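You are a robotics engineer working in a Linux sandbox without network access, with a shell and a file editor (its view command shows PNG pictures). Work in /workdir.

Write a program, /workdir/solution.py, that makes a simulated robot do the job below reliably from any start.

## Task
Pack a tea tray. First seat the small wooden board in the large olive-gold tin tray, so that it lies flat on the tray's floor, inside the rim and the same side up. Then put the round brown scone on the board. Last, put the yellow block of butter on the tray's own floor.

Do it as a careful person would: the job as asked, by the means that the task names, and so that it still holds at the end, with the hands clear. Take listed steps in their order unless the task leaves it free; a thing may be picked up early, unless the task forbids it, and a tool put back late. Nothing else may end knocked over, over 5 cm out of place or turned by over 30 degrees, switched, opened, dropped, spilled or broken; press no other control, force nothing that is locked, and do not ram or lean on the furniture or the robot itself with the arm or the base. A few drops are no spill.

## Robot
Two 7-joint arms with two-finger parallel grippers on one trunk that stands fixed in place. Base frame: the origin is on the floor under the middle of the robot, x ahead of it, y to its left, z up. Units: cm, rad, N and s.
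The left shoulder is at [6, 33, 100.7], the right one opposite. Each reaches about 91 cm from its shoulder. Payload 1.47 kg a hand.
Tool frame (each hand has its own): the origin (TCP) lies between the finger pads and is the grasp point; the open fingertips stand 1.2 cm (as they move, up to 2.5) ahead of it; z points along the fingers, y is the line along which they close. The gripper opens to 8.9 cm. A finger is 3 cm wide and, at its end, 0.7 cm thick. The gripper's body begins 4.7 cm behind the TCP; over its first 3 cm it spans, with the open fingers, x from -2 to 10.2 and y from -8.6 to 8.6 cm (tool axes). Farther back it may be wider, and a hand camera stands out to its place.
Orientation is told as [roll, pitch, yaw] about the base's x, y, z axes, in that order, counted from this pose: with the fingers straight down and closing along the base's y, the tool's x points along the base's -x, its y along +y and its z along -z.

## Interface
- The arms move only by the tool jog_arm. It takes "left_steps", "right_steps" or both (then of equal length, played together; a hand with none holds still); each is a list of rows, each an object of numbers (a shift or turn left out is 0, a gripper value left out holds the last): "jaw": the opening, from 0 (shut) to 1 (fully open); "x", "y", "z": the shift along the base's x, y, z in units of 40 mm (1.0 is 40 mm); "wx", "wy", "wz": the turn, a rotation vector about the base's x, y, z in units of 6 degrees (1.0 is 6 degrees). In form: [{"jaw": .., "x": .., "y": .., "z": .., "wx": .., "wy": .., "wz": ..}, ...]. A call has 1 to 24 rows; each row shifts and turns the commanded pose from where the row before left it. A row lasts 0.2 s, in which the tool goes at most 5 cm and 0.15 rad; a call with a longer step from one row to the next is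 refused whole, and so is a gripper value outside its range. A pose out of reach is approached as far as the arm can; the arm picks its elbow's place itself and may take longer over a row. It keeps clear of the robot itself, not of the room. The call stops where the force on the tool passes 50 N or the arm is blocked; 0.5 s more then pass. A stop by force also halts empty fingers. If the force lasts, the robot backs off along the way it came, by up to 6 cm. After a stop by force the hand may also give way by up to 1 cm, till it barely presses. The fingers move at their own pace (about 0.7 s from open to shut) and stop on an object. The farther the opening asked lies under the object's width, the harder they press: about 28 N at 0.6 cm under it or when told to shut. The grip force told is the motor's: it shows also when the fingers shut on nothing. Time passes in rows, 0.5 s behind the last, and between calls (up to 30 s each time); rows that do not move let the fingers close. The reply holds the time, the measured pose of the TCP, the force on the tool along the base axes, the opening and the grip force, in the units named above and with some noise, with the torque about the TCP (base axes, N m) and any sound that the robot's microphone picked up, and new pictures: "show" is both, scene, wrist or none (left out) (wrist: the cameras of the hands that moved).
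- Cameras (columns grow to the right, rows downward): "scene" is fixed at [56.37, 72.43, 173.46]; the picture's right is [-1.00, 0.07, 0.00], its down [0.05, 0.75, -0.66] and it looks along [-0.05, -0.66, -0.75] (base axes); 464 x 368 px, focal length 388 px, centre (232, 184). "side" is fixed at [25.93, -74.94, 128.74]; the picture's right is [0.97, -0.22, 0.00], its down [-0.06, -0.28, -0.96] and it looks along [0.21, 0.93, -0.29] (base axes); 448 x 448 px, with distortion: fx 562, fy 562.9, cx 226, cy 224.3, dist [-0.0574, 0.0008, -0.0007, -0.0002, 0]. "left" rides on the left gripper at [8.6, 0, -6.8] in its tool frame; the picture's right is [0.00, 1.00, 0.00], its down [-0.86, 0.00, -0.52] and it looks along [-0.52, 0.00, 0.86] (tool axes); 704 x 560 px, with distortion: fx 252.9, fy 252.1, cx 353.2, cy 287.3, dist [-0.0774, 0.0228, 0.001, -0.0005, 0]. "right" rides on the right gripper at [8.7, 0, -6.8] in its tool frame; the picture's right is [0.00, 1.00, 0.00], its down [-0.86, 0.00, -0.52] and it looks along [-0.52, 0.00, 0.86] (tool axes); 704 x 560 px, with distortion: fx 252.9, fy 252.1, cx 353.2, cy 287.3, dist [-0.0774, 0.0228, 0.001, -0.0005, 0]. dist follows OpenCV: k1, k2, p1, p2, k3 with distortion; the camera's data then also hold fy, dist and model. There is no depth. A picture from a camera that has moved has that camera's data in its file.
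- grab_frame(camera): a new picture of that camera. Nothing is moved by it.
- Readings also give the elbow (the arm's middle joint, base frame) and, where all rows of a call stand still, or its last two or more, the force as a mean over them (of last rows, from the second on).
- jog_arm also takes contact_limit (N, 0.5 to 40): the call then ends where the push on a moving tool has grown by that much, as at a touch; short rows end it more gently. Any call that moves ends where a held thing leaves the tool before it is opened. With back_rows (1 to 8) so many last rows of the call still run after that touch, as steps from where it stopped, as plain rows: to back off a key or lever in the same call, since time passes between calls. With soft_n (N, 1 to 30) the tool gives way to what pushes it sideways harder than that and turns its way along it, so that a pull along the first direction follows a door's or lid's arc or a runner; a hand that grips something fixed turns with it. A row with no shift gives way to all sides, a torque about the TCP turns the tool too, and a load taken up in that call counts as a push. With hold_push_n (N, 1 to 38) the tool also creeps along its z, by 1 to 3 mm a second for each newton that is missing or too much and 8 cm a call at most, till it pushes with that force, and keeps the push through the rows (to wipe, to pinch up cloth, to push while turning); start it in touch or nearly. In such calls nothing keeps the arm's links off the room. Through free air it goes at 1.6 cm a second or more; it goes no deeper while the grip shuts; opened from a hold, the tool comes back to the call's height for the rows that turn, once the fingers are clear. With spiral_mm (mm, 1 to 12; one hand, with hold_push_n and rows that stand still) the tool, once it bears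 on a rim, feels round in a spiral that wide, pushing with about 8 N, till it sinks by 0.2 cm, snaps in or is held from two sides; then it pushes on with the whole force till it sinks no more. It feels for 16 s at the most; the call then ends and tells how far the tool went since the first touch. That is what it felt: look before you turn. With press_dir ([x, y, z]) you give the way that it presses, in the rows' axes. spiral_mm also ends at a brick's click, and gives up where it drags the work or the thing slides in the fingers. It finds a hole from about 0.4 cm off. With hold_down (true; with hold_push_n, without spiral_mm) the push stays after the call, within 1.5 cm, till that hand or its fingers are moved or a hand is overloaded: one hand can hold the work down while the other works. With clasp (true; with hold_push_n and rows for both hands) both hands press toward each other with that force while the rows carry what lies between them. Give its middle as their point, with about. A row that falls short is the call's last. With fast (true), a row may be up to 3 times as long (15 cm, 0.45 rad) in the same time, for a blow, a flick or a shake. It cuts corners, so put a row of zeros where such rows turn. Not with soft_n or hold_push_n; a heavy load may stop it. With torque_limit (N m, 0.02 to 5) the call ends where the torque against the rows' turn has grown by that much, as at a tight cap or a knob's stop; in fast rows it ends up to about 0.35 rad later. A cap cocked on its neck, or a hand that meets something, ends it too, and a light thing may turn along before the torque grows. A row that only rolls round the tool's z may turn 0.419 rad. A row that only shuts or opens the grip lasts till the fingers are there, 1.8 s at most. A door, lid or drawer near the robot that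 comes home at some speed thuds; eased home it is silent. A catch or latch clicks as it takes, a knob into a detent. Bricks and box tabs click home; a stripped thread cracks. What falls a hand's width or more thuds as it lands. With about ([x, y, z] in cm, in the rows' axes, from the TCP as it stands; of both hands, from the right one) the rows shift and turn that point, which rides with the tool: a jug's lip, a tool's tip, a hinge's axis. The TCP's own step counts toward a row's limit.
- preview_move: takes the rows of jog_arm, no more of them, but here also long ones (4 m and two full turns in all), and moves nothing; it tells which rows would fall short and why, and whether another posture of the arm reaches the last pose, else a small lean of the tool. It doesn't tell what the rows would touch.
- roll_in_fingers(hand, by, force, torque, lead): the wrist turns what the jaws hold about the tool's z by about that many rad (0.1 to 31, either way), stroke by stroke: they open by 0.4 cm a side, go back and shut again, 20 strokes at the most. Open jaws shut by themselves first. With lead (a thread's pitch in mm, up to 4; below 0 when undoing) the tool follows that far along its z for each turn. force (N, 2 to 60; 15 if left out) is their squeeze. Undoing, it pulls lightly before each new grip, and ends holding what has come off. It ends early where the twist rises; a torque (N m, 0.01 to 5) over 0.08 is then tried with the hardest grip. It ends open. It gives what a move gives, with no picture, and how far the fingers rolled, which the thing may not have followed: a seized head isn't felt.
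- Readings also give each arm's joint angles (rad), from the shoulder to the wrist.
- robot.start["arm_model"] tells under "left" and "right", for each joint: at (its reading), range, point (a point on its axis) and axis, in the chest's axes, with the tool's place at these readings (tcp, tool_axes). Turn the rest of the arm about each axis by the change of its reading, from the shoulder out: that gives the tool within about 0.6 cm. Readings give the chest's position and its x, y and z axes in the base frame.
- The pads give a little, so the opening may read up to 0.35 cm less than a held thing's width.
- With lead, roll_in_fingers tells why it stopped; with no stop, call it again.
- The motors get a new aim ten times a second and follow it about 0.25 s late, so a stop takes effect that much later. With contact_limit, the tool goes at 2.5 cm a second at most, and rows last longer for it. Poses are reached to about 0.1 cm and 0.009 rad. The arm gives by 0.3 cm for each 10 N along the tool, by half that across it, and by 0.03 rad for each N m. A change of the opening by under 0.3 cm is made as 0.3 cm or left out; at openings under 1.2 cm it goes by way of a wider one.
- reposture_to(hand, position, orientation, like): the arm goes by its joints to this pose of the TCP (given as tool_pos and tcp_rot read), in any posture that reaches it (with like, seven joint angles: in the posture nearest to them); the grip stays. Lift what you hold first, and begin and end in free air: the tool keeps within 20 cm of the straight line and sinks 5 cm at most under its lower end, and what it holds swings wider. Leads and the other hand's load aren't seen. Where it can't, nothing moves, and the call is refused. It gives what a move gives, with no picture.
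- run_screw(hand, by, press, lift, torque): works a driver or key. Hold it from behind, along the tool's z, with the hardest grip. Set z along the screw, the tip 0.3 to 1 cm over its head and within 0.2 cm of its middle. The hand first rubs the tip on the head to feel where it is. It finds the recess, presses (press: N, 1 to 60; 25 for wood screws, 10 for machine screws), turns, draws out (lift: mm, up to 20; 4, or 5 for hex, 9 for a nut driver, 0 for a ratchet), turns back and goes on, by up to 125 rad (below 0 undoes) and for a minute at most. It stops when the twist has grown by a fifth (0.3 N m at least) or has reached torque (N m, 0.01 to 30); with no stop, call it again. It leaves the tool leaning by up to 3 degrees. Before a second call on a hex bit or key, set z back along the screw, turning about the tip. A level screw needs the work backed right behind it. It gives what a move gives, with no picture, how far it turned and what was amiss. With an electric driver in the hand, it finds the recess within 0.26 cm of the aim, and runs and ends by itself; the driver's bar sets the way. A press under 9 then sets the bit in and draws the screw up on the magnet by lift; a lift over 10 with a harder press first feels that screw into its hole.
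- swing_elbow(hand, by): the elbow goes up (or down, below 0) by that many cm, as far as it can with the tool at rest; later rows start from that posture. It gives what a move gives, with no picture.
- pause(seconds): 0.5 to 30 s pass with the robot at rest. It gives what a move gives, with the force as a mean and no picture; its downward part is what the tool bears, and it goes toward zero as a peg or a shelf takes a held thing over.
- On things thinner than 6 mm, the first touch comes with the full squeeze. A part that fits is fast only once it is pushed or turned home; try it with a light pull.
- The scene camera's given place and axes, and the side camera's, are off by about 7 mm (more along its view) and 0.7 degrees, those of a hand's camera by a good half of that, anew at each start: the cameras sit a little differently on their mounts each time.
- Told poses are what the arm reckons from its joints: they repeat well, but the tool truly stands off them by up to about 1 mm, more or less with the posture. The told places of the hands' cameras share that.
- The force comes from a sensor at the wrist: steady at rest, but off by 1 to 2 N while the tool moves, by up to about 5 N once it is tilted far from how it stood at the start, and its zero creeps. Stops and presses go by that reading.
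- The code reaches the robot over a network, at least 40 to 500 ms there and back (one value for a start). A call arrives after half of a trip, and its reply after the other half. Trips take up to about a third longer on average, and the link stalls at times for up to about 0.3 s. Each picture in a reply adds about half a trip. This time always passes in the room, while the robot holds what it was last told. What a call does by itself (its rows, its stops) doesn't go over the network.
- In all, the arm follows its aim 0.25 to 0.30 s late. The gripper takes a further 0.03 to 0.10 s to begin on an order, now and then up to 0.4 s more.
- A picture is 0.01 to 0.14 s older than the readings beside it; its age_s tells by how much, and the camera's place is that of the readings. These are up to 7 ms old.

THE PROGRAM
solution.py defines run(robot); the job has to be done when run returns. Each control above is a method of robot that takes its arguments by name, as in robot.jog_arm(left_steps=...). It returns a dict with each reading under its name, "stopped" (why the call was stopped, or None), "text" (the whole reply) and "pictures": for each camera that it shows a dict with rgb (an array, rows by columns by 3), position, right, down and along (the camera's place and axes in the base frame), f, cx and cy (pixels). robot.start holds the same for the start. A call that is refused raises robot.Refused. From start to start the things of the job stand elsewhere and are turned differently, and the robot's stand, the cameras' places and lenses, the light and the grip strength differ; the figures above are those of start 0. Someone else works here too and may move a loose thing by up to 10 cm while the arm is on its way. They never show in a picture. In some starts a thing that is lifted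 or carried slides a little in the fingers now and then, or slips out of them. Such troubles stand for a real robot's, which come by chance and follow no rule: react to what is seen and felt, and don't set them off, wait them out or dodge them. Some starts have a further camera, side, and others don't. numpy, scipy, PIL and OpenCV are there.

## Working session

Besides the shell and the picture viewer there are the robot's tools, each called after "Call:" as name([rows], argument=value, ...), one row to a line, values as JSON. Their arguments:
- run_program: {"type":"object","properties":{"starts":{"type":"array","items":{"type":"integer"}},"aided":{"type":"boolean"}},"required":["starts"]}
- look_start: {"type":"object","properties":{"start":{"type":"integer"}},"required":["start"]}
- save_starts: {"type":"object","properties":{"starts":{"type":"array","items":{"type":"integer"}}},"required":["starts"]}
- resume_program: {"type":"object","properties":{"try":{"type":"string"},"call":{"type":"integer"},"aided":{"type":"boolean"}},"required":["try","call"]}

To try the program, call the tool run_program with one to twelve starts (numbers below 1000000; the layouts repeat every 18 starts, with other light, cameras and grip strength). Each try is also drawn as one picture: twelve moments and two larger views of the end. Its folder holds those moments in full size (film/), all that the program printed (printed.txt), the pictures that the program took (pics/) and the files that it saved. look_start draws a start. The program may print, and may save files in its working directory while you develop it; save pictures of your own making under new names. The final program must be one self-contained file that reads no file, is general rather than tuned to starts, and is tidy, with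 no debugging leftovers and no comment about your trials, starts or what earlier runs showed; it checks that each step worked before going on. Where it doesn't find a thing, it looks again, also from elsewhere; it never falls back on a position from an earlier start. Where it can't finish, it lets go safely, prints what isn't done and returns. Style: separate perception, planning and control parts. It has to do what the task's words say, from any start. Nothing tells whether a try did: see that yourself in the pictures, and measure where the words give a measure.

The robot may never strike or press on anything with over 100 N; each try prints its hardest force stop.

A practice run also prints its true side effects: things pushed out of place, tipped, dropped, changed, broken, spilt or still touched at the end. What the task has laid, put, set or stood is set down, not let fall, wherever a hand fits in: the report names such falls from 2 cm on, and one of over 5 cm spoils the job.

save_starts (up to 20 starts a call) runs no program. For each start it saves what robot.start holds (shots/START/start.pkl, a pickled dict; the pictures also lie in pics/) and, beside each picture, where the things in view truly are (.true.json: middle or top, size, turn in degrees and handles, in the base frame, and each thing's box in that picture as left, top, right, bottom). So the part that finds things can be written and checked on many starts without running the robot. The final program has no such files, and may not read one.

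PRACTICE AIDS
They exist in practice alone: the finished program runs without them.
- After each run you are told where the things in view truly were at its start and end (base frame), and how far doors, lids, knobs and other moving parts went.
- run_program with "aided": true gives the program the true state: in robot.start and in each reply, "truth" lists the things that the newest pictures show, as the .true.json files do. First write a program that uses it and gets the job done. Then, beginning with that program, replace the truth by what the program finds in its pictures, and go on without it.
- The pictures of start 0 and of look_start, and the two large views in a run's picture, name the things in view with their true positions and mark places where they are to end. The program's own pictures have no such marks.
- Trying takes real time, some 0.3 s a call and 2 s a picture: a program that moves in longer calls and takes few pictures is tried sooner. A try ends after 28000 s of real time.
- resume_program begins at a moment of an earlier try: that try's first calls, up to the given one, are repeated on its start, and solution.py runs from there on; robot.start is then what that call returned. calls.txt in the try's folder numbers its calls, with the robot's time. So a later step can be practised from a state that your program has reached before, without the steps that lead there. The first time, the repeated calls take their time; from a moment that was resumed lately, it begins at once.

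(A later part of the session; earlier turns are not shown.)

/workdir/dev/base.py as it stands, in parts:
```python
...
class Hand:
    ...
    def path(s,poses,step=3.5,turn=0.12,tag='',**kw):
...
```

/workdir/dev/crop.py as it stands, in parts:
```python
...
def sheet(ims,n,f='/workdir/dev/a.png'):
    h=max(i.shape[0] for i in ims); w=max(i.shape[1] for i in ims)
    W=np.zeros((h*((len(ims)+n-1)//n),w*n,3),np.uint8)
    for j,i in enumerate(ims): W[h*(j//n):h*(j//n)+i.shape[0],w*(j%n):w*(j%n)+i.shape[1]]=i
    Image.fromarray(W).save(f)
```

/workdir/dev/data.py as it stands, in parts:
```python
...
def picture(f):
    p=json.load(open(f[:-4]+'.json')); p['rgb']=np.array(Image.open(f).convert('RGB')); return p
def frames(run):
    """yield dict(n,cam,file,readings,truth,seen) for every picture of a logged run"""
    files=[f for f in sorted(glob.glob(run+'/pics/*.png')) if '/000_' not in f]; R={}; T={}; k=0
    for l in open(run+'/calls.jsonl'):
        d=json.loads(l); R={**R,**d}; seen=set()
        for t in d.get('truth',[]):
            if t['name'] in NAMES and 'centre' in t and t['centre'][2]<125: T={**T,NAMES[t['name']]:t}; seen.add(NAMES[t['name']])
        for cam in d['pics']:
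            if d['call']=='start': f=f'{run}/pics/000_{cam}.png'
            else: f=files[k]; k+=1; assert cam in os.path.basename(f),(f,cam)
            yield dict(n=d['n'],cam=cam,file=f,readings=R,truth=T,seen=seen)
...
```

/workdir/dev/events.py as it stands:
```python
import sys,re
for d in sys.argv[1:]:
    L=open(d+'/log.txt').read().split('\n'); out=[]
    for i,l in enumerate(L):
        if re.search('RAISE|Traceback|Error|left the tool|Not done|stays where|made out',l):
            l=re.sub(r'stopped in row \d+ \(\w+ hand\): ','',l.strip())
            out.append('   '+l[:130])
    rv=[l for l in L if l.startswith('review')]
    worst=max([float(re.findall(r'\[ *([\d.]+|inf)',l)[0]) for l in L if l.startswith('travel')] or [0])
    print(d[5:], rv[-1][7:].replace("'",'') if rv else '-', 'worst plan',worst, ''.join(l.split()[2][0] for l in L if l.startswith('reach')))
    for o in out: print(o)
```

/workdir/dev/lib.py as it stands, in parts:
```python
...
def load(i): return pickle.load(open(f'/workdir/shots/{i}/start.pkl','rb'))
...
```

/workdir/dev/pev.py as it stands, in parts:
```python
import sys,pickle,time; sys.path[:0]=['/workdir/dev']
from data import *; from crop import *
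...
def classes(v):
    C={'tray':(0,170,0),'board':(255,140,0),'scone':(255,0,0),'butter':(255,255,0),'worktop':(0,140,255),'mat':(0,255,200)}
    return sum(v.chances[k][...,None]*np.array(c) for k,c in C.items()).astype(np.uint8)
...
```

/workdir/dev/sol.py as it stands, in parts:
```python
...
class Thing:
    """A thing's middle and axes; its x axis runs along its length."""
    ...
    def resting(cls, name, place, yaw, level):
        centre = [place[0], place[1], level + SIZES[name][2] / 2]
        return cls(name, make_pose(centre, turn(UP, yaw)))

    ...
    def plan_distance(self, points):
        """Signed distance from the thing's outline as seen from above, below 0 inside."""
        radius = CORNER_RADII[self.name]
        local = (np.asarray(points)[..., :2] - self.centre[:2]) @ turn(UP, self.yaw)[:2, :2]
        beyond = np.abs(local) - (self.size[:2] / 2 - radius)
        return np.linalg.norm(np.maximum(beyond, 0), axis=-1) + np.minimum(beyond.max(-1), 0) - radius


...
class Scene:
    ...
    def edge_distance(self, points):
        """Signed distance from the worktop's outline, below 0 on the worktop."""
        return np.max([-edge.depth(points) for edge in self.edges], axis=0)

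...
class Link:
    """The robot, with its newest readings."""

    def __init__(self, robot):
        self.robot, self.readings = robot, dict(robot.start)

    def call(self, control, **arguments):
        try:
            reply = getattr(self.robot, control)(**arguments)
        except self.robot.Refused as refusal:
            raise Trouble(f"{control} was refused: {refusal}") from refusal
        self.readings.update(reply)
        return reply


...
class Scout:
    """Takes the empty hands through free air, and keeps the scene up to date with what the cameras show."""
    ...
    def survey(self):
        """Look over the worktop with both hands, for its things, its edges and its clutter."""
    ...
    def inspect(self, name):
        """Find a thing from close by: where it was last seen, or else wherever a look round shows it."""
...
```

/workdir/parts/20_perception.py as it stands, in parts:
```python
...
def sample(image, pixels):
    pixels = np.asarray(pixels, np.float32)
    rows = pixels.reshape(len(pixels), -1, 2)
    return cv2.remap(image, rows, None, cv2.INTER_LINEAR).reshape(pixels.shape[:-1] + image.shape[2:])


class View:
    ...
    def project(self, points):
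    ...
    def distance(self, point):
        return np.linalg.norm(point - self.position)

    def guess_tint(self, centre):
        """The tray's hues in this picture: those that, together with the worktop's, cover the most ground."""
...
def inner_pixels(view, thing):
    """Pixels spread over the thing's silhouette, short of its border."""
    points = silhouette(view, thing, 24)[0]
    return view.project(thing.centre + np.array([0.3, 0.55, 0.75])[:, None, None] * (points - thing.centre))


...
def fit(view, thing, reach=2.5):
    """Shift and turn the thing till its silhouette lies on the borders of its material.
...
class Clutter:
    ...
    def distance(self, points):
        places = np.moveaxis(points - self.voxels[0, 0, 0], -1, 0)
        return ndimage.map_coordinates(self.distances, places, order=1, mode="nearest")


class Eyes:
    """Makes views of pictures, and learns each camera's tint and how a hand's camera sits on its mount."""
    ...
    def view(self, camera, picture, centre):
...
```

```bash
cd /workdir; python3 dev/events.py runs/014_*; grep -nE 'scone' runs/014_start103/log.txt | head -20 | cut -c1-150
```

```text
014_start103 (board, 4.1, 0.99) (scone, 2.4, 1.0) (butter, 4.0, 0.95) worst plan 4.5 lrlll
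   RAISE run the butter has been moved
   97 jog l t 188.6 [74.26, 40.77, 97.12] F [0.4, -0.3, 0.3] w 4.68 g 0.1 the held thing left the tool; the commanded pose is now the
   RAISE run the butter has slipped out of the fingers
   RAISE travel reposture_to was refused: it found no way there; nothing moved
014_start104 (board, 3.9, 0.97) (scone, 2.0, 0.91) (butter, 4.9, 0.96) worst plan 4.4 lrl
014_start105 (board, 3.2, 0.99) (scone, 2.0, 0.84) (butter, 4.4, 0.92) worst plan 10.6 lrl
014_start106 (board, 2.7, 0.97) (scone, 2.2, 0.92) (butter, 2.8, 1.0) worst plan 19.3 lrl
   50 jog r t 97.0 [47.67, -38.43, 94.54] F [0.0, 0.0, 1.3] w 6.51 g 3.4 the held thing left the tool; the commanded pose is now the 
   56 jog r t 106.3 [52.68, -28.81, 100.79] F [0.0, 0.0, -0.5] w 5.77 g 2.7 the held thing left the tool; the commanded pose is now t
   83 jog l t 152.2 [73.8, 22.93, 93.71] F [0.5, -0.5, -0.4] w 7.88 g 0.6 the held thing left the tool; the commanded pose is now the
014_start107 (board, 4.2, 1.0) (scone, 2.2, 0.86) (butter, 3.6, 0.82) worst plan 4.5 lrl
014_start108 (board, 2.8, 0.97) (scone, 2.0, 0.79) (butter, 4.7, 0.79) worst plan 5.8 lrl
   50 jog r t 92.9 [47.22, -17.63, 94.33] F [-0.4, -0.3, 0.0] w 6.16 g 1.5 the held thing left the tool; the commanded pose is now th
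   52 jog r t 95.4 [47.18, -17.64, 94.31] F [-0.2, -0.4, 0.3] w 5.84 g 6.5 the held thing left the tool; the commanded pose is now th
   53 jog r t 96.4 [47.21, -17.62, 94.33] F [-0.8, -0.3, 2.0] w 6.04 g 8.2 the held thing left the tool; the commanded pose is now th
014_start109 (board, 2.8, 0.99) (scone, 2.2, 0.73) (butter, 4.9, 0.81) worst plan 4.6 lrllll
   RAISE run the butter has been moved
   RAISE run the butter has been moved
   RAISE run the butter has been moved
014_start110 (board, 2.4, 0.93) (scone, 2.5, 0.93) (butter, 3.1, 0.81) worst plan 17.1 rrl
   RAISE travel reposture_to was refused: it found no way there; nothing moved
014_start111 (board, 4.3, 0.98) (scone, 2.2, 0.94) (butter, 4.1, 0.94) worst plan 3.5 lrl
014_start112 (board, 3.7, 0.99) (scone, 2.0, 0.87) (butter, 4.2, 0.81) worst plan 9.3 lrl
014_start113 (board, 4.2, 0.98) (scone, 2.2, 0.97) (butter, 4.4, 0.93) worst plan 3.4 lrl
   83 jog l t 171.0 [86.61, 15.34, 94.1] F [-0.2, 0.0, -0.6] w 4.93 g 2.7 the held thing left the tool; the commanded pose is now the
014_start114 (board, 3.4, 1.0) (scone, 2.1, 0.91) (butter, 2.9, 0.99) worst plan 9.7 lrlll
   49 jog r t 98.5 [48.6, -29.74, 94.56] F [-0.7, 0.9, -0.2] w 6.4 g 0.4 the held thing left the tool; the commanded pose is now the 
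   86 jog l t 164.2 [71.22, 25.29, 97.92] F [0.0, -0.1, -0.2] w 7.68 g 0.0 the held thing left the tool; the commanded pose is now th
   RAISE run the butter has slipped out of the fingers
   113 jog l t 202.0 [71.15, 25.35, 93.7] F [-0.5, -0.1, -0.9] w 7.68 g 0.4 the held thing left the tool; the commanded pose is now t
   118 jog l t 208.8 [71.15, 25.36, 97.92] F [-0.2, 0.3, -0.1] w 7.52 g 0.1 the held thing left the tool; the commanded pose is now t
   RAISE run the butter has slipped out of the fingers
19:locate scone scone [ 48.3 -33.4  94. ] yaw 0 score 0.97
65:locate scone scone [ 48.3 -32.9  94. ] yaw 0 score 0.99
66:plan_grasps scone left [2.4 2.4 2.6 2.7]
67:plan_grasps scone right [1.7 1.8 1.9 1.9]
73:reach scone right 0.2 6.8 [ 0.24 -0.24 -0.94] [-0.66  0.66 -0.34]
75:recheck scone [ 48.5 -33.2  94. ] yaw 0 score 0.73 [ 0.17 -0.28  0.  ]
78:recheck scone [ 48.5 -33.2  94. ] yaw 0 score 0.61 [ 0.25 -0.26  0.  ]
81:recheck scone [ 48.2 -33.   94. ] yaw 0 score 0.99 same
101:run scone ok
108:locate scone scone [56.4 -9.1 94.6] yaw 0 score 0.99
109:review ('board', 4.0, 1.0) ('scone', 2.1, 0.99)
214:locate scone scone [56.3 -8.8 94.6] yaw 0 score 1.00
216:review ('board', 4.1, 0.99) ('scone', 2.4, 1.0) ('butter', 4.0, 0.95)
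```

```bash
cd /workdir; sed -n '20,150p' runs/014_start103/log.txt | cut -c1-135 | grep -v gra
```

```text
locate butter butter [69.5 34.8 92.4] yaw 55 score 0.69
find_edges (0, 39.1) (-46, 10.3)
   9 rep l t 25.9 [47.07, 22.18, 117.23] F [-0.4, -0.3, 0.1] w 8.89 g 0.1 
   10 rep l t 27.1 [49.48, 28.95, 113.22] F [0.5, -0.2, -0.4] w 8.89 g 0.1 
travel left [0.1 0.2 0.2 0.2] 1
locate board board [57.8 29.  95.9] yaw 0 score 0.95
   12 jog l t 31.6 [49.47, 28.91, 113.22] F [0.2, -0.2, 0.0] w 4.55 g 0.1 
   13 rep l t 34.9 [50.95, 41.03, 99.67] F [-0.6, -0.1, 0.0] w 4.55 g 0.0 
   14 rep l t 36.3 [51.0, 39.04, 98.62] F [-1.5, -0.2, -0.3] w 4.55 g 0.1 
travel left [4.5 4.6 4.8 6.1] 0
   15 jog l t 37.4 [50.97, 39.05, 98.57] F [-0.6, -0.3, 0.2] w 4.55 g 0.0 
reach board left 3.4 0.8 [ 0.01 -0.96 -0.28] [ 1.    0.01 -0.  ]
locate board board [58.4 29.7 95.9] yaw -4 score 0.97
   17 jog l t 41.5 [51.06, 32.29, 96.62] F [-0.9, 0.0, 0.0] w 4.55 g 0.0 
   18 jog l t 43.3 [50.99, 32.62, 98.28] F [-0.6, -0.6, 0.3] w 1.61 g 0.8 
   19 jog l t 49.3 [50.97, 32.6, 98.24] F [-0.7, -0.5, 0.5] w 0.81 g 9.5 
plan_carry [51.  32.6 99.4] [50.1 14.7 99.4] [49.3 -3.2 99.4] [49.3 -4.5 96.2]
   20 jog l t 50.9 [50.95, 32.6, 99.44] F [-0.8, -0.3, -0.6] w 0.81 g 8.9 
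   21 jog l t 53.5 [50.14, 14.64, 99.37] F [-1.2, 0.0, -1.1] w 0.81 g 9.6 
   22 jog l t 56.0 [49.27, -3.12, 99.48] F [-0.4, 0.0, -0.4] w 0.81 g 9.1 
locate tray tray [55.9 -2.  91.9] yaw 90 score 0.79
   24 jog l t 58.9 [49.29, -4.47, 97.61] F [-0.3, -0.4, -0.7] w 0.81 g 9.6 
   25 jog l t 61.5 [49.29, -4.52, 96.63] F [-0.5, -0.3, 0.0] w 0.81 g 9.3 stopped in row 9 (left hand): touch
   26 jog l t 65.3 [49.32, -0.03, 95.18] F [-0.1, -0.4, 0.5] w 3.2 g 0.0 
   27 jog l t 66.7 [49.24, 2.48, 101.37] F [-0.4, -0.3, -0.1] w 3.2 g 0.0 
run board ok
   28 rep l t 69.3 [49.0, 2.83, 104.6] F [-0.1, 0.1, 0.4] w 3.2 g 0.1 
   29 rep l t 71.0 [51.49, 5.67, 118.45] F [0.0, -0.5, 0.2] w 3.2 g 0.1 
travel left [0.2 0.2 0.2 0.3] 0
locate tray tray [56.2 -1.9 91.9] yaw 90 score 0.92
locate board board [56.2 -8.7 91.8] yaw 3 score 0.99
review ('board', 4.2, 0.99)
   31 rep l t 74.6 [49.39, 27.39, 120.83] F [-0.1, -0.1, 0.3] w 3.2 g 0.0 
   32 rep l t 76.3 [41.76, 42.93, 118.3] F [-0.3, -0.1, 0.3] w 3.2 g 0.0 
travel left [0.5 0.5 0.6 0.6] 1
   33 rep r t 80.0 [37.53, -35.88, 115.47] F [0.7, -0.3, -0.7] w 8.89 g 0.1 
   34 rep r t 81.2 [40.47, -34.57, 111.52] F [0.1, -0.2, -0.3] w 8.89 g 0.1 
travel right [0.2 0.2 0.2 0.2] 0
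locate scone scone [ 48.3 -32.9  94. ] yaw 0 score 0.99
   36 jog r t 86.5 [40.45, -34.58, 111.49] F [0.2, -0.4, -0.1] w 8.89 g 0.0 
   37 rep r t 89.4 [40.89, -35.17, 111.22] F [-0.1, -0.3, -0.2] w 8.89 g 0.0 
   38 rep r t 92.0 [47.2, -31.71, 101.31] F [-0.3, -0.1, 0.2] w 8.89 g 0.1 
travel right [1.7 1.8 1.9 1.9] 0
   39 jog r t 93.1 [47.17, -31.75, 101.33] F [-0.3, -0.1, 0.0] w 8.89 g 0.0 
reach scone right 0.2 6.8 [ 0.24 -0.24 -0.94] [-0.66  0.66 -0.34]
recheck scone [ 48.5 -33.2  94. ] yaw 0 score 0.73 [ 0.17 -0.28  0.  ]
   41 jog r t 95.5 [47.38, -32.29, 98.77] F [-0.2, -0.2, 0.2] w 8.89 g 0.0 
recheck scone [ 48.5 -33.2  94. ] yaw 0 score 0.61 [ 0.25 -0.26  0.  ]
   43 jog r t 98.7 [48.08, -32.72, 94.49] F [-0.4, -0.3, 0.2] w 8.89 g 0.1 
recheck scone [ 48.2 -33.   94. ] yaw 0 score 0.99 same
   45 jog r t 100.5 [48.07, -32.74, 94.51] F [-0.3, -0.3, 0.2] w 7.67 g 0.0 
   46 jog r t 101.7 [48.07, -32.74, 94.51] F [-0.3, -0.4, 0.3] w 7.41 g 0.0 
   47 jog r t 102.9 [48.07, -32.74, 94.51] F [-0.4, -0.3, 0.4] w 7.07 g 0.0 
   48 jog r t 104.1 [48.07, -32.74, 94.51] F [-0.6, -0.2, 0.7] w 6.71 g 0.5 
   49 jog r t 105.5 [48.07, -32.72, 94.54] F [-0.3, 0.0, 0.8] w 6.45 g 0.4 
   50 jog r t 106.7 [48.09, -32.73, 94.58] F [-0.4, 0.1, 1.2] w 6.11 g 1.7 
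   51 jog r t 108.0 [48.08, -32.72, 94.61] F [-0.6, 0.2, 1.1] w 5.85 g 3.5 
   52 pau r t 109.3 [48.08, -32.72, 94.61] F [-0.5, -0.2, 1.2] w 5.85 g 2.9 
plan_carry [ 48.1 -32.7  97.7] [ 52.  -20.7  97.7] [56.  -8.7 97.7] [56.  -8.7 95.1]
   53 jog r t 111.4 [48.12, -32.78, 97.65] F [-0.1, 0.0, -0.5] w 5.85 g 1.9 
   54 jog r t 113.6 [52.01, -20.71, 97.81] F [-1.9, -1.0, -0.3] w 5.85 g 2.8 
   55 jog r t 115.8 [56.02, -8.73, 97.68] F [0.4, -0.3, -1.1] w 5.85 g 2.5 
locate tray tray [56.3 -1.3 91.9] yaw 91 score 0.94
locate board board [56.2 -8.4 91.8] yaw 3 score 0.86
   57 jog r t 117.5 [56.0, -8.74, 96.58] F [0.4, -0.4, -0.6] w 5.85 g 2.3 
   58 jog r t 119.5 [56.04, -8.73, 95.9] F [0.2, -0.7, 0.0] w 5.85 g 2.5 stopped in row 7 (right hand): touch
   59 jog r t 120.9 [56.04, -8.73, 95.9] F [0.2, -0.4, -0.2] w 8.19 g 0.0 
   60 jog r t 122.9 [54.56, -8.74, 103.69] F [0.3, -0.5, -0.5] w 8.19 g 0.1 
run scone ok
   61 rep r t 126.6 [50.27, -4.77, 115.54] F [0.1, -0.4, -0.7] w 8.19 g 0.0 
   62 rep r t 128.0 [53.21, -8.37, 118.82] F [0.3, -0.1, -0.6] w 8.19 g 0.1 
travel right [0.3 0.3 0.3 0.3] 1
locate tray tray [56.  -1.8 91.9] yaw 90 score 0.93
locate board board [56.  -8.7 91.8] yaw 3 score 1.00
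locate scone scone [56.4 -9.1 94.6] yaw 0 score 0.99
review ('board', 4.0, 1.0) ('scone', 2.1, 0.99)
   64 rep r t 131.8 [47.06, -26.58, 118.17] F [0.6, 0.0, -1.5] w 8.19 g 0.0 
   65 rep r t 134.0 [41.82, -43.18, 118.11] F [1.3, -0.2, -1.4] w 8.19 g 0.1 
travel right [0.5 0.5 0.5 0.5] 2
   66 rep l t 136.9 [49.17, 40.44, 114.15] F [-0.5, -0.7, 0.4] w 3.2 g 0.1 
   67 rep l t 138.4 [59.65, 39.42, 108.16] F [-0.1, -0.6, 0.3] w 3.2 g 0.0 
travel left [0.6 0.7 0.8 0.9] 0
locate butter butter [69.8 34.8 92.4] yaw 56 score 0.90
   69 jog l t 142.4 [59.63, 39.4, 108.17] F [-0.3, -0.4, 0.1] w 7.2 g 0.0 
   70 rep l t 145.9 [57.91, 28.06, 103.5] F [0.3, -0.2, 0.2] w 7.2 g 0.1 
   71 rep l t 147.9 [57.01, 18.85, 103.07] F [0.5, -0.1, 0.1] w 7.2 g 0.1 
   72 rep l t 150.1 [68.18, 32.36, 100.3] F [0.4, -0.4, 0.2] w 7.2 g 0.0 
travel left [2.4 2.5 3.1 3.3] 0
   73 jog l t 151.3 [68.16, 32.31, 100.3] F [0.3, -0.2, 0.5] w 7.2 g 0.1 
reach butter left 0.7 5.0 [ 0.36  0.53 -0.77] [0.43 0.63 0.64]
recheck None None
   75 jog l t 152.9 [68.16, 32.31, 100.3] F [0.4, -0.2, 0.3] w 7.2 g 0.0 
   76 jog l t 153.8 [68.16, 32.31, 100.3] F [0.5, -0.5, 0.5] w 7.2 g 0.0 
RAISE run the butter has been moved
Trouble with putting the butter on the tray's floor: the butter has been moved.
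   77 rep l t 156.8 [61.39, 25.83, 103.25] F [0.5, -0.2, 0.5] w 7.2 g 0.2 
   78 rep l t 158.1 [60.0, 30.06, 108.17] F [0.5, -0.6, 0.4] w 7.2 g 0.0 
travel left [0.5 0.7 0.7 0.8] 0
locate butter butter [74.4 41.2 92.4] yaw 55 score 0.94
   80 jog l t 161.8 [60.02, 30.09, 108.19] F [0.3, -0.8, 0.0] w 7.2 g 0.1 
   81 rep l t 165.2 [62.33, 27.27, 105.08] F [0.5, -0.6, 0.3] w 7.2 g 0.1 
   82 rep l t 167.5 [72.38, 38.15, 99.8] F [0.8, -0.2, 0.1] w 7.2 g 0.1 
travel left [3.3 3.5 3.5 4.2] 0
   83 jog l t 168.7 [72.36, 38.2, 99.72] F [0.6, -0.7, 0.1] w 7.2 g 0.1 
reach butter left 1.1 5.0 [ 0.44  0.63 -0.64] [0.37 0.53 0.77]
recheck butter [74.7 41.3 92.4] yaw 55 score 0.92 [0.22 0.14 0.  ]
   85 jog l t 172.2 [73.35, 39.49, 96.78] F [0.5, -0.6, 0.0] w 7.2 g 0.1 
recheck butter [74.7 41.3 92.4] yaw 55 score 0.89 [0.2  0.21 0.  ]
   87 jog l t 174.9 [74.25, 40.73, 94.08] F [0.4, -0.4, 0.4] w 7.2 g 0.0 
```

```bash
cd /workdir; cat > dev/dbg.py <<'E'
import sys; sys.path[:0]=['/workdir/dev']
from pev import *
run='/workdir/runs/014_start103'; tc=np.array([56,-2,91.])
eyes=S.Eyes(); F=list(frames(run)); V=[eyes.view(f['cam'],picture(f['file']),tc) for f in F]
T=dict(tray=S.Thing.resting('tray',tc,np.pi/2,91),scone=S.Thing.resting('scone',(48.3,-33.2),0,91.6))
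ims=[]
for f,v in zip(F,V):
    if f['n'] not in (4,8,35,3,5,7) : continue
    print(f['n'],f['cam'],v.position)
    p=picture(f['file'])['rgb']
    smooth = cv2.morphologyEx(v.logs[..., 1], cv2.MORPH_GRADIENT, np.ones((3, 3))) < 0.12
    clear = np.uint8(smooth & (sum(v.chances[name] for name in ("worktop", "mat", "tray")) > 0.5))
    clear = cv2.morphologyEx(clear, cv2.MORPH_OPEN, np.ones((7, 7)))
    u=v.project(np.array([57,-26,95.])).astype(int); r=int(253/v.distance(np.array([57,-26,95.]))*15)
    def cut(im): return cv2.resize(cv2.copyMakeBorder(im,r,r,r,r,0)[u[1]:u[1]+2*r,u[0]:u[0]+2*r],(400,400))
    ims+=[cut(p),cut(classes(v)),cut(p*clear[...,None])]
sheet(ims,3)
E
python3 dev/dbg.py; python3 - <<'E'
import json
for t in json.load(open('/workdir/shots/1/pics/000_right.true.json'))['things']:
    if 'egg' in t['name'] or 'bag' in t['name']: print(t)
E
```

```text
3 right [ 45.23 -19.55 131.83]
8 left [ 46.69  15.8  131.81]
35 right [ 46.15 -35.06 120.9 ]
{'name': 'bag of wraps', 'centre': [61.2, -32.9, 101.1], 'corners': [[65.8, -39.4, 99.9], [65.2, -26.0, 99.5], [56.5, -26.5, 100.0], [57.5, -39.6, 100.4]], 'top_z': 103.8, 'box': [138, 360, 220, 408]}
{'name': 'red egg box', 'centre': [61.5, -37.0, 95.4], 'size': [29.0, 14.0, 7.6], 'yaw': -86.0, 'tilt': 0, 'foot_top_z': [91.6, 99.2], 'box': [83, 314, 283, 404]}
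```

View /workdir/dev/a.png

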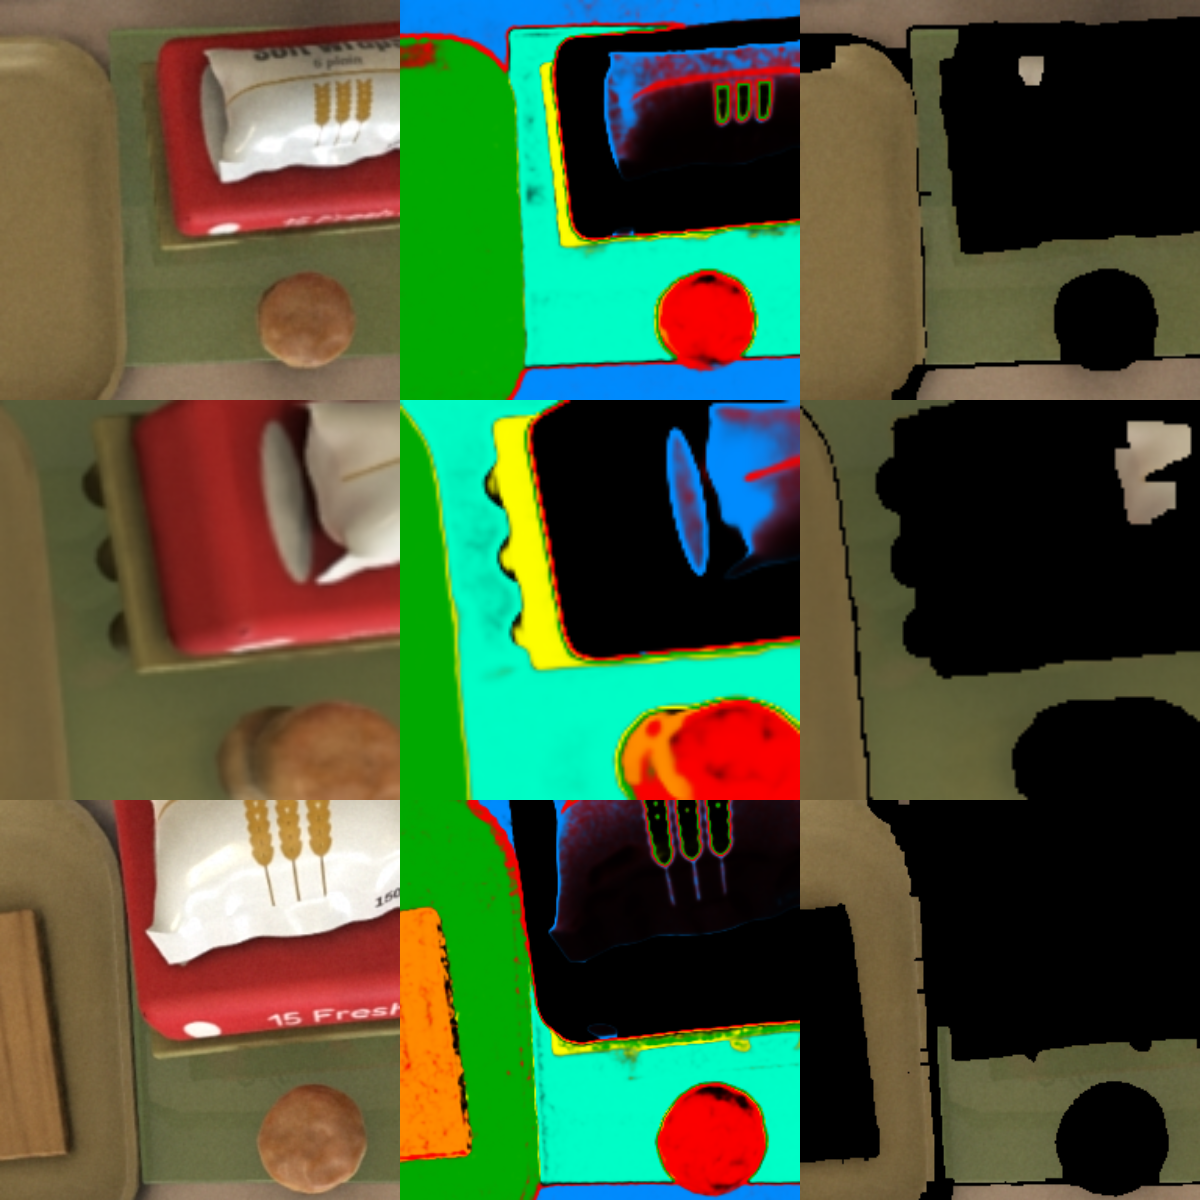

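```bash
cd /workdir; f() { cut -c1-128 | grep -vE ' gra | rep |travel|locate (tray|board)' | sed 's/the held thing left the tool.*/LEFT/'; }; sed -n '151,215p' runs/014_start103/log.txt | f; echo =========; awk '/locate butter/{c++} c>=2' runs/014_start114/log.txt | f
```

```text
recheck butter [74.7 41.4 92.4] yaw 55 score 0.86 [0.18 0.27 0.  ]
   89 jog l t 176.7 [74.24, 40.71, 94.1] F [0.4, -0.3, 0.3] w 5.8 g 0.1 
   90 jog l t 177.9 [74.24, 40.71, 94.1] F [0.2, -0.4, 0.5] w 5.41 g 0.0 
   91 jog l t 179.7 [74.24, 40.71, 94.1] F [0.3, -0.5, 0.2] w 5.12 g 0.1 
   92 jog l t 180.8 [74.24, 40.7, 94.11] F [0.3, -0.2, 0.6] w 4.89 g 1.9 
   93 pau l t 182.1 [74.24, 40.7, 94.11] F [0.2, -0.5, 0.7] w 4.89 g 1.8 
   94 jog l t 183.3 [74.24, 40.7, 94.11] F [0.4, -0.3, 0.5] w 4.89 g 1.4 
   95 jog l t 184.4 [74.24, 40.7, 94.12] F [0.7, -0.6, 0.5] w 4.81 g 3.5 
   96 pau l t 185.7 [74.24, 40.7, 94.12] F [0.2, -0.6, 0.6] w 4.81 g 3.5 
plan_carry [74.2 40.7 97.1] [65.9 23.3 97.1] [57.6  6.  97.1] [57.6  6.  94.5]
   97 jog l t 188.6 [74.26, 40.77, 97.12] F [0.4, -0.3, 0.3] w 4.68 g 0.1 stopped in row 3 (left hand): the held thing left the 
   98 pau l t 189.8 [74.26, 40.77, 97.12] F [0.6, -0.4, 0.3] w 4.68 g 0.1 
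   99 pau l t 191.1 [74.26, 40.77, 97.12] F [0.3, -0.5, 0.3] w 4.68 g 0.0 
   100 jog l t 192.6 [74.23, 40.74, 103.1] F [0.4, -0.7, 0.9] w 4.68 g 0.0 
   101 jog l t 194.0 [74.23, 40.79, 103.1] F [0.4, -0.8, 0.5] w 7.15 g 0.0 
RAISE run the butter has slipped out of the fingers
Trouble with putting the butter on the tray's floor: the butter has slipped out of the fingers.
   103 reposture_to REFUSED it found no way there; nothing moved
   105 grab_frame left
locate butter butter [74.5 41.4 92.4] yaw 56 score 0.92
plan_grasps butter left [3.3 3.5 3.9 4.3]
   106 jog l t 207.2 [61.83, 36.3, 106.95] F [0.3, -0.5, 0.3] w 7.15 g 0.0 
   109 jog l t 212.4 [72.51, 38.43, 99.68] F [0.1, -0.3, 0.6] w 7.15 g 0.1 
reach butter left 1.1 5.0 [ 0.43  0.63 -0.64] [0.36 0.53 0.77]
   110 grab_frame left
recheck butter [74.7 41.4 92.4] yaw 56 score 0.90 [0.18 0.04 0.  ]
   111 jog l t 215.2 [73.42, 39.6, 96.86] F [0.6, -0.5, 0.6] w 7.15 g 0.0 
   112 grab_frame left
recheck butter [74.7 41.4 92.4] yaw 56 score 0.87 [0.13 0.13 0.  ]
   113 jog l t 217.9 [74.32, 40.8, 94.05] F [0.2, -0.6, 0.1] w 7.15 g 0.0 
   114 grab_frame left
recheck butter [74.8 41.5 92.4] yaw 56 score 0.86 [0.14 0.19 0.  ]
   115 jog l t 219.7 [74.43, 40.86, 94.09] F [0.4, -0.6, 0.3] w 5.77 g 0.0 
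   116 jog l t 220.8 [74.43, 40.86, 94.09] F [0.2, -0.6, 0.2] w 5.49 g 0.0 
   117 jog l t 222.0 [74.43, 40.87, 94.09] F [0.4, -0.5, 0.2] w 5.15 g 0.0 
   118 jog l t 223.2 [74.42, 40.86, 94.1] F [0.4, -0.5, 0.6] w 4.89 g 2.5 
   119 pau l t 224.4 [74.42, 40.86, 94.1] F [0.4, -0.5, 0.4] w 4.89 g 2.5 
plan_carry [74.4 40.9 97.1] [66.  23.4 97.1] [57.6  6.  97.1] [57.6  6.  94.5]
   120 jog l t 227.5 [74.43, 40.88, 97.14] F [0.6, -0.4, -0.6] w 4.89 g 1.7 
   121 jog l t 230.3 [65.99, 23.35, 97.06] F [0.1, -0.6, -0.9] w 4.84 g 2.4 
   122 jog l t 233.1 [57.59, 5.84, 97.18] F [0.1, -0.1, -0.5] w 4.84 g 2.3 
   123 grab_frame right
   124 jog l t 234.8 [57.6, 6.05, 95.97] F [0.4, -0.9, -0.4] w 4.84 g 1.8 
   125 jog l t 237.3 [57.56, 5.99, 94.94] F [0.7, -0.3, 0.9] w 4.89 g 2.2 stopped in row 9 (left hand): touch
   126 jog l t 238.7 [57.56, 6.0, 94.94] F [0.2, -0.5, 0.5] w 6.37 g 0.1 
   127 jog l t 240.5 [54.91, 4.48, 101.55] F [0.5, -0.4, 0.1] w 6.37 g 0.1 
run butter ok
   130 grab_frame left
locate scone scone [56.3 -8.8 94.6] yaw 0 score 1.00
locate butter butter [58.   6.5 92.8] yaw 29 score 0.95
=========
locate butter butter [71.5 25.1 92.4] yaw 91 score 0.95
plan_grasps butter left [ 9.7  9.7  9.7 10. ]
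plan_grasps butter right [inf inf inf inf]
   70 jog l t 143.0 [61.6, 29.93, 108.21] F [0.0, 0.2, -0.2] w 8.88 g 0.0 
   73 jog l t 148.9 [69.21, 25.01, 100.18] F [-0.2, 0.0, 0.1] w 8.88 g 0.1 
reach butter left 7.4 8.0 [ 0.5   0.01 -0.87] [0.87 0.02 0.5 ]
   74 grab_frame left
recheck butter [71.7 25.2 92.4] yaw 92 score 0.90 [0.18 0.12 0.  ]
   75 jog l t 151.6 [70.33, 25.18, 96.36] F [-0.2, 0.2, -0.1] w 8.88 g 0.1 
   76 grab_frame left
recheck butter [71.7 25.2 92.4] yaw 91 score 0.94 [0.15 0.   0.  ]
   77 jog l t 153.7 [71.19, 25.29, 93.66] F [-0.3, 0.1, -0.1] w 8.88 g 0.1 
   78 grab_frame left
recheck butter [71.6 25.2 92.4] yaw 91 score 0.92 [0.04 0.03 0.  ]
   79 jog l t 155.2 [71.2, 25.27, 93.68] F [-0.2, 0.0, 0.0] w 8.48 g 0.1 
   80 jog l t 156.2 [71.2, 25.26, 93.68] F [-0.2, -0.3, 0.2] w 8.08 g 0.0 
   81 jog l t 157.3 [71.19, 25.26, 93.7] F [-0.4, 0.1, 0.6] w 7.84 g 1.4 
   82 pau l t 158.4 [71.19, 25.26, 93.7] F [-0.4, 0.1, 0.7] w 7.84 g 1.8 
   83 jog l t 159.4 [71.19, 25.26, 93.7] F [-0.4, 0.2, 0.7] w 7.84 g 1.6 
   84 jog l t 160.7 [71.19, 25.26, 93.71] F [-0.3, 0.1, 0.4] w 7.76 g 2.9 
   85 pau l t 161.8 [71.19, 25.26, 93.71] F [0.0, 0.0, 0.5] w 7.76 g 2.2 
plan_carry [71.2 25.3 97.9] [58.5 15.7 97.9] [45.8  6.2 97.9] [45.8  6.2 95.3]
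   86 jog l t 164.2 [71.22, 25.29, 97.92] F [0.0, -0.1, -0.2] w 7.68 g 0.0 stopped in row 5 (left hand): the held thing left the
   87 pau l t 165.3 [71.21, 25.29, 97.93] F [-0.2, -0.1, -0.1] w 7.68 g 0.1 
   88 pau l t 166.4 [71.21, 25.29, 97.93] F [0.0, -0.1, 0.0] w 7.68 g 0.1 
   89 jog l t 167.6 [71.15, 25.28, 103.93] F [-0.2, 0.2, -0.2] w 7.68 g 0.2 
   90 jog l t 168.9 [71.17, 25.27, 103.95] F [-0.3, 0.0, -0.3] w 8.88 g 0.2 
RAISE run the butter has slipped out of the fingers
Trouble with putting the butter on the tray's floor: the butter has slipped out of the fingers.
   95 grab_frame left
locate butter butter [71.5 25.5 92.4] yaw 88 score 0.86
plan_grasps butter left [8.5 8.7 9.5 9.6]
   96 jog l t 181.0 [60.48, 27.23, 108.96] F [-0.2, 0.1, -0.2] w 7.16 g 0.0 
   99 jog l t 186.5 [69.15, 25.54, 100.22] F [-0.4, 0.0, -0.3] w 8.88 g 0.0 
reach butter left 7.4 8.0 [ 0.5  -0.02 -0.87] [ 0.87 -0.03  0.5 ]
   100 grab_frame left
recheck butter [71.7 25.3 92.4] yaw 89 score 0.90 [ 0.23 -0.13  0.  ]
   101 jog l t 189.2 [70.36, 25.42, 96.27] F [-0.1, 0.0, -0.1] w 8.88 g 0.0 
   102 grab_frame left
recheck butter [71.8 25.3 92.4] yaw 89 score 0.91 [ 0.27 -0.01  0.  ]
   103 jog l t 191.3 [71.21, 25.37, 93.72] F [-0.2, 0.0, -0.3] w 8.88 g 0.0 
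   104 grab_frame left
recheck butter [71.7 25.3 92.4] yaw 89 score 0.92 [ 0.17 -0.02  0.  ]
   105 jog l t 192.6 [71.21, 25.35, 93.74] F [-0.2, 0.0, -0.1] w 8.48 g 0.0 
   106 jog l t 193.7 [71.21, 25.35, 93.74] F [-0.4, -0.2, -0.1] w 8.08 g 0.1 
   107 jog l t 194.7 [71.2, 25.34, 93.75] F [-0.4, -0.2, 0.1] w 7.8 g 0.3 
   108 pau l t 195.9 [71.2, 25.34, 93.75] F [-0.5, -0.3, 0.2] w 7.8 g 0.9 
   109 jog l t 196.9 [71.2, 25.34, 93.74] F [-0.3, -0.1, -0.1] w 8.08 g 0.0 
   110 jog l t 198.2 [71.2, 25.34, 93.76] F [-0.4, -0.1, 0.2] w 7.76 g 1.3 
   111 pau l t 199.3 [71.2, 25.34, 93.76] F [-0.5, -0.1, 0.3] w 7.76 g 1.0 
   112 jog l t 200.3 [71.19, 25.34, 93.75] F [-0.4, 0.0, -0.1] w 8.04 g 0.0 
   113 jog l t 202.0 [71.15, 25.35, 93.7] F [-0.5, -0.1, -0.9] w 7.68 g 0.4 stopped in row 2 (left hand): the held thing left th
   114 jog l t 203.0 [71.16, 25.35, 93.7] F [-0.3, 0.2, -0.3] w 7.68 g 1.1 
   115 pau l t 204.1 [71.16, 25.35, 93.7] F [-0.1, 0.2, -0.4] w 7.68 g 0.7 
   116 jog l t 205.2 [71.16, 25.35, 93.7] F [-0.1, 0.1, -0.3] w 7.68 g 0.7 
   117 jog l t 206.2 [71.16, 25.35, 93.72] F [-0.7, 0.1, 0.2] w 7.56 g 2.8 
plan_carry [71.2 25.4 97.9] [58.5 15.8 97.9] [45.8  6.2 97.9] [45.8  6.2 95.3]
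   118 jog l t 208.8 [71.15, 25.36, 97.92] F [-0.2, 0.3, -0.1] w 7.52 g 0.1 stopped in row 5 (left hand): the held thing left th
   119 pau l t 209.9 [71.16, 25.34, 97.92] F [-0.3, 0.2, -0.3] w 7.52 g 0.1 
   120 pau l t 211.0 [71.16, 25.34, 97.92] F [-0.4, 0.2, -0.3] w 7.52 g 0.1 
   121 jog l t 212.4 [71.12, 25.37, 103.99] F [-0.5, 0.3, -0.1] w 7.52 g 0.1 
   122 jog l t 213.7 [71.12, 25.39, 103.97] F [-0.5, 0.0, -0.2] w 8.88 g 0.1 
RAISE run the butter has slipped out of the fingers
Trouble with putting the butter on the tray's floor: the butter has slipped out of the fingers.
   125 grab_frame left
locate butter butter [71.9 26.  92.4] yaw 81 score 0.81
plan_grasps butter left [5.8 7.6 8.8 9. ]
   126 jog l t 223.0 [60.49, 27.27, 108.94] F [-0.1, 0.5, -0.4] w 7.2 g 0.0 
   132 jog l t 233.5 [71.12, 22.41, 100.08] F [-0.3, -0.2, 0.0] w 7.2 g 0.0 
reach butter left 2.1 5.0 [ 0.17  0.75 -0.64] [0.03 0.65 0.76]
   133 grab_frame left
recheck butter [71.9 26.3 92.4] yaw 82 score 0.92 [-0.02  0.3   0.  ]
   134 jog l t 235.9 [71.41, 24.09, 97.04] F [-0.2, 0.0, 0.4] w 7.2 g 0.0 
   135 grab_frame left
recheck butter [71.9 26.3 92.4] yaw 82 score 0.91 [0.04 0.32 0.  ]
   136 jog l t 238.2 [71.78, 25.43, 94.51] F [-0.6, -0.1, 0.1] w 7.2 g 0.1 
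   137 grab_frame left
recheck butter [72.  26.3 92.4] yaw 82 score 0.87 [0.09 0.33 0.  ]
   138 jog l t 239.6 [71.8, 25.41, 94.53] F [-0.4, -0.1, 0.2] w 5.8 g 0.0 
   139 jog l t 240.7 [71.8, 25.41, 94.53] F [-0.5, -0.1, 0.2] w 5.48 g 0.1 
   140 jog l t 241.8 [71.79, 25.42, 94.54] F [-0.6, 0.0, 0.2] w 5.12 g 0.6 
   141 jog l t 243.0 [71.8, 25.4, 94.55] F [-0.3, -0.4, 0.7] w 4.92 g 4.4 
   142 pau l t 244.2 [71.8, 25.41, 94.55] F [-0.1, -0.4, 0.6] w 4.92 g 4.6 
plan_carry [71.8 25.4 98.7] [65.4 17.4 98.7] [59.   9.4 98.7] [59.   9.4 96.1]
   143 jog l t 247.0 [71.83, 25.48, 98.65] F [-0.6, 0.0, -0.9] w 4.88 g 4.5 
   144 jog l t 249.0 [65.36, 17.39, 98.73] F [-0.4, 0.1, -1.3] w 4.88 g 4.0 
   145 jog l t 250.9 [59.0, 9.48, 98.63] F [-0.1, 0.2, -0.9] w 4.88 g 3.7 
   146 grab_frame right
   147 jog l t 252.3 [59.04, 9.48, 97.54] F [-0.4, 0.6, -1.5] w 4.88 g 4.2 
   148 jog l t 255.6 [59.03, 9.46, 95.74] F [-0.4, 0.2, -1.5] w 4.88 g 4.0 
   149 jog l t 256.8 [59.01, 9.42, 95.71] F [-0.4, 0.4, -0.6] w 6.36 g 0.1 
   150 jog l t 258.5 [56.0, 9.1, 102.27] F [-0.1, 0.2, -0.4] w 6.36 g 0.0 
run butter ok
   153 grab_frame left
locate scone scone [54.9 -3.4 94.8] yaw 0 score 0.91
locate butter butter [59.6  9.6 92.9] yaw 7 score 0.99
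review ('board', 3.4, 1.0) ('scone', 2.1, 0.91) ('butter', 2.9, 0.99)
The tray is packed.
cpu 60.549452984
```

```bash
cd /workdir; grep -E 'butter|recheck' runs/014_start109/log.txt | grep -v Trouble | tail -32 | cut -c1-120; grep -hE 'plan_grasps board|reach board|find_edges|locate butter' runs/014_start1{05,06,10,12,14}/log.txt | awk '/locate butter/{if(!s)print; s=1; next} /reach/{print; s=0; skip=1; next} {print}' | cut -c1-110
```

```text
RAISE run the butter has been moved
locate butter None
locate butter butter [75.2 23.9 92.4] yaw 18 score 0.84
locate butter butter [73.1 24.9 92.4] yaw 18 score 0.90
plan_grasps butter left [2.2 2.2 2.2 2.5]
reach butter left 0.7 5.0 [ 0.61  0.2  -0.77] [-0.73 -0.23 -0.64]
recheck butter [73.1 24.9 92.4] yaw 18 score 0.90 same
recheck None None
RAISE run the butter has been moved
locate butter None
locate butter butter [75.2 23.9 92.4] yaw 18 score 0.84
locate butter None
locate butter butter [73.9 27.7 92.4] yaw 18 score 0.85
locate butter None
locate butter None
locate butter butter [71.4 23.2 92.4] yaw 149 score 0.71
locate butter None
locate butter butter [73.7 25.1 92.4] yaw 18 score 0.79
locate butter None
locate butter None
locate butter butter [73.8 25.6 92.4] yaw 18 score 0.71
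locate butter None
locate butter butter [72.7 25.  92.4] yaw 17 score 0.52
locate butter butter [72.9 25.  92.4] yaw 18 score 0.41
plan_grasps butter left [2.  2.  2.2 2.3]
reach butter left 0.7 5.0 [ 0.61  0.2  -0.77] [0.73 0.23 0.64]
recheck butter [73.1 24.9 92.4] yaw 17 score 0.89 [ 0.21 -0.12  0.  ]
recheck butter [73.1 24.9 92.4] yaw 17 score 0.90 [0.17 0.04 0.  ]
recheck butter [73.1 24.9 92.4] yaw 17 score 0.83 [0.12 0.05 0.  ]
run butter ok
locate butter butter [59.7  4.4 92.8] yaw -0 score 0.81
review ('board', 2.8, 0.99) ('scone', 2.2, 0.73) ('butter', 4.9, 0.81)
locate butter butter [82.4 46.6 92.4] yaw 130 score 0.93
find_edges (1, 48.9) (-44, 15.3)
plan_grasps board left [4.5 4.6 4.8 5.1]
reach board left 3.4 0.8 [-0.   -0.96 -0.28] [ 1. -0.  0.]
locate butter butter [81.8 45.8 92.4] yaw 130 score 0.90
find_edges (0, 38.6) (-46, 17.5)
plan_grasps board left [19.3 20.3 21.4 31.8]
plan_grasps board right [25.9 25.9 25.9 37.8]
reach board left 5.0 0.8 [-0.    0.91 -0.41] [1. 0. 0.]
locate butter butter [74.2 23.2 92.4] yaw 106 score 0.94
find_edges (0, 38.7) (-47, 13.0)
plan_grasps board left [28.9 28.9 29.4 31. ]
plan_grasps board right [17.1 17.1 17.2 52.4]
reach board right 5.0 0.8 [-0.    0.91 -0.41] [ 1.  0. -0.]
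locate butter butter [69.8 20.4 92.4] yaw 137 score 0.89
find_edges (0, 44.3) (-45, 11.5)
plan_grasps board left [4.4 4.4 4.5 5.7]
reach board left 3.4 0.8 [ 0.01 -0.96 -0.28] [1.   0.01 0.  ]
locate butter butter [82.  35.9 92.4] yaw 111 score 0.84
find_edges (0, 39.1) (-46, 10.2)
plan_grasps board left [4.7 4.7 5.1 6.1]
plan_grasps board right [14.9 14.9 15.  15.6]
reach board left 3.4 0.8 [ 0.   -0.96 -0.28] [1. 0. 0.]
locate butter butter [71.5 25.1 92.4] yaw 91 score 0.95
```

```bash
cd /workdir; cat > dev/replay.py <<'E'
import sys; sys.path[:0]=['/workdir/dev']
from pev import *
class Replay:
    """answers every move with the readings at the next logged picture"""
    class Refused(Exception): pass
    def __init__(s,run):
        s.F=list(frames(run)); st=[f for f in s.F if f['n']==0]; s.k=len(st)
        s.start=dict(json.loads(open(run+'/calls.jsonl').readline()),pictures={f['cam']:picture(f['file']) for f in st})
    def grab_frame(s,camera):
        while s.F[s.k]['cam']!=camera: s.k+=1
        f=s.F[s.k]; s.k+=1; s.last=f
        return dict(f['readings'],pictures={camera:picture(f['file'])},stopped=None)
    def __getattr__(s,n): return lambda **k: dict(s.F[min(s.k,len(s.F)-1)]['readings'],stopped=None)
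def scout(run):
    r=Replay(run); s=S.Scout(S.Link(r)); s.go_to_any=lambda *a:0; s.survey(); return r,s
def heightmap(s,scale=3):
    C=s.scene.clutter; f=C.distances<0
    h=(f*np.arange(1,f.shape[2]+1)).max(2)[::-1,::-1]; im=cv2.applyColorMap(np.uint8(h*11),cv2.COLORMAP_VIRIDIS)[...,::-1].copy(); P=C.voxels[::-1,::-1,0]
    im[(s.scene.edge_distance(P)>0)&(h==0)]=30
    for t in s.scene.things.values(): im[np.abs(t.plan_distance(P))<.5]=255
    return cv2.resize(im[25:105],None,fx=scale,fy=scale,interpolation=cv2.INTER_NEAREST)
E
cat > dev/dbg.py <<'E'
from replay import *
ims=[]
for n in (106,110,103):
    r,s=scout(f'/workdir/runs/014_start{n}'); s.inspect('board'); ims.append(heightmap(s))
r,s=scout('/workdir/runs/014_start109'); t=S.Thing.resting('butter',(72.9,24.8),np.radians(17),91)
def cut(im,u,r):
    P=cv2.copyMakeBorder(im,r,r,r,r,0); return cv2.resize(P[u[1]:u[1]+2*r,u[0]:u[0]+2*r],(211,240))
k=0
for f in r.F:
    if f['cam']!='left' or f['n']<60: continue
    p=picture(f['file']); v=s.eyes.view('left',p,s.scene.centre); d=v.distance(t.centre)
    if d>30 or k>=6: continue
    k+=1; u=v.project(t.centre).astype(int); R=int(253/d*8); ft=S.fit(v,t,1.5)
    print(f['n'],round(d),round(ft.score,2),s.eyes.tints['left'],np.median(S.sample(v.hues,S.inner_pixels(v,t)).reshape(-1,2),axis=0)-s.eyes.tints['left'], v.guess_tint(s.scene.centre))
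    ims.append(np.hstack([cut(p['rgb'],u,R),cut(classes(v),u,R)]))
sheet(ims,3)
E
python3 dev/dbg.py; grep -h 'plans board' runs/012_start16/log.txt runs/012_start20/log.txt
```

```text
68 27 0.51 [0.21 0.47] [-0.05  0.12] [0.18 0.47]
72 26 0.36 [0.21 0.47] [-0.05  0.12] [0.18 0.47]
76 27 0.45 [0.21 0.47] [-0.05  0.12] [0.18 0.47]
77 27 0.41 [0.21 0.47] [-0.05  0.12] [0.18 0.47]
81 28 0.5 [0.21 0.47] [-0.05  0.12] [0.19 0.48]
91 27 0.79 [0.21 0.47] [-0.05  0.12] [0.19 0.48]
plans board [('left', array([3.5, 3.6, 4.5, 4.6])), ('right', array([12.5, 12.6, 12.8, 13.1]))]
plans board [('left', array([3.5, 3.6, 4.5, 4.5])), ('right', array([12.4, 12.4, 12.5, 13.7]))]
```

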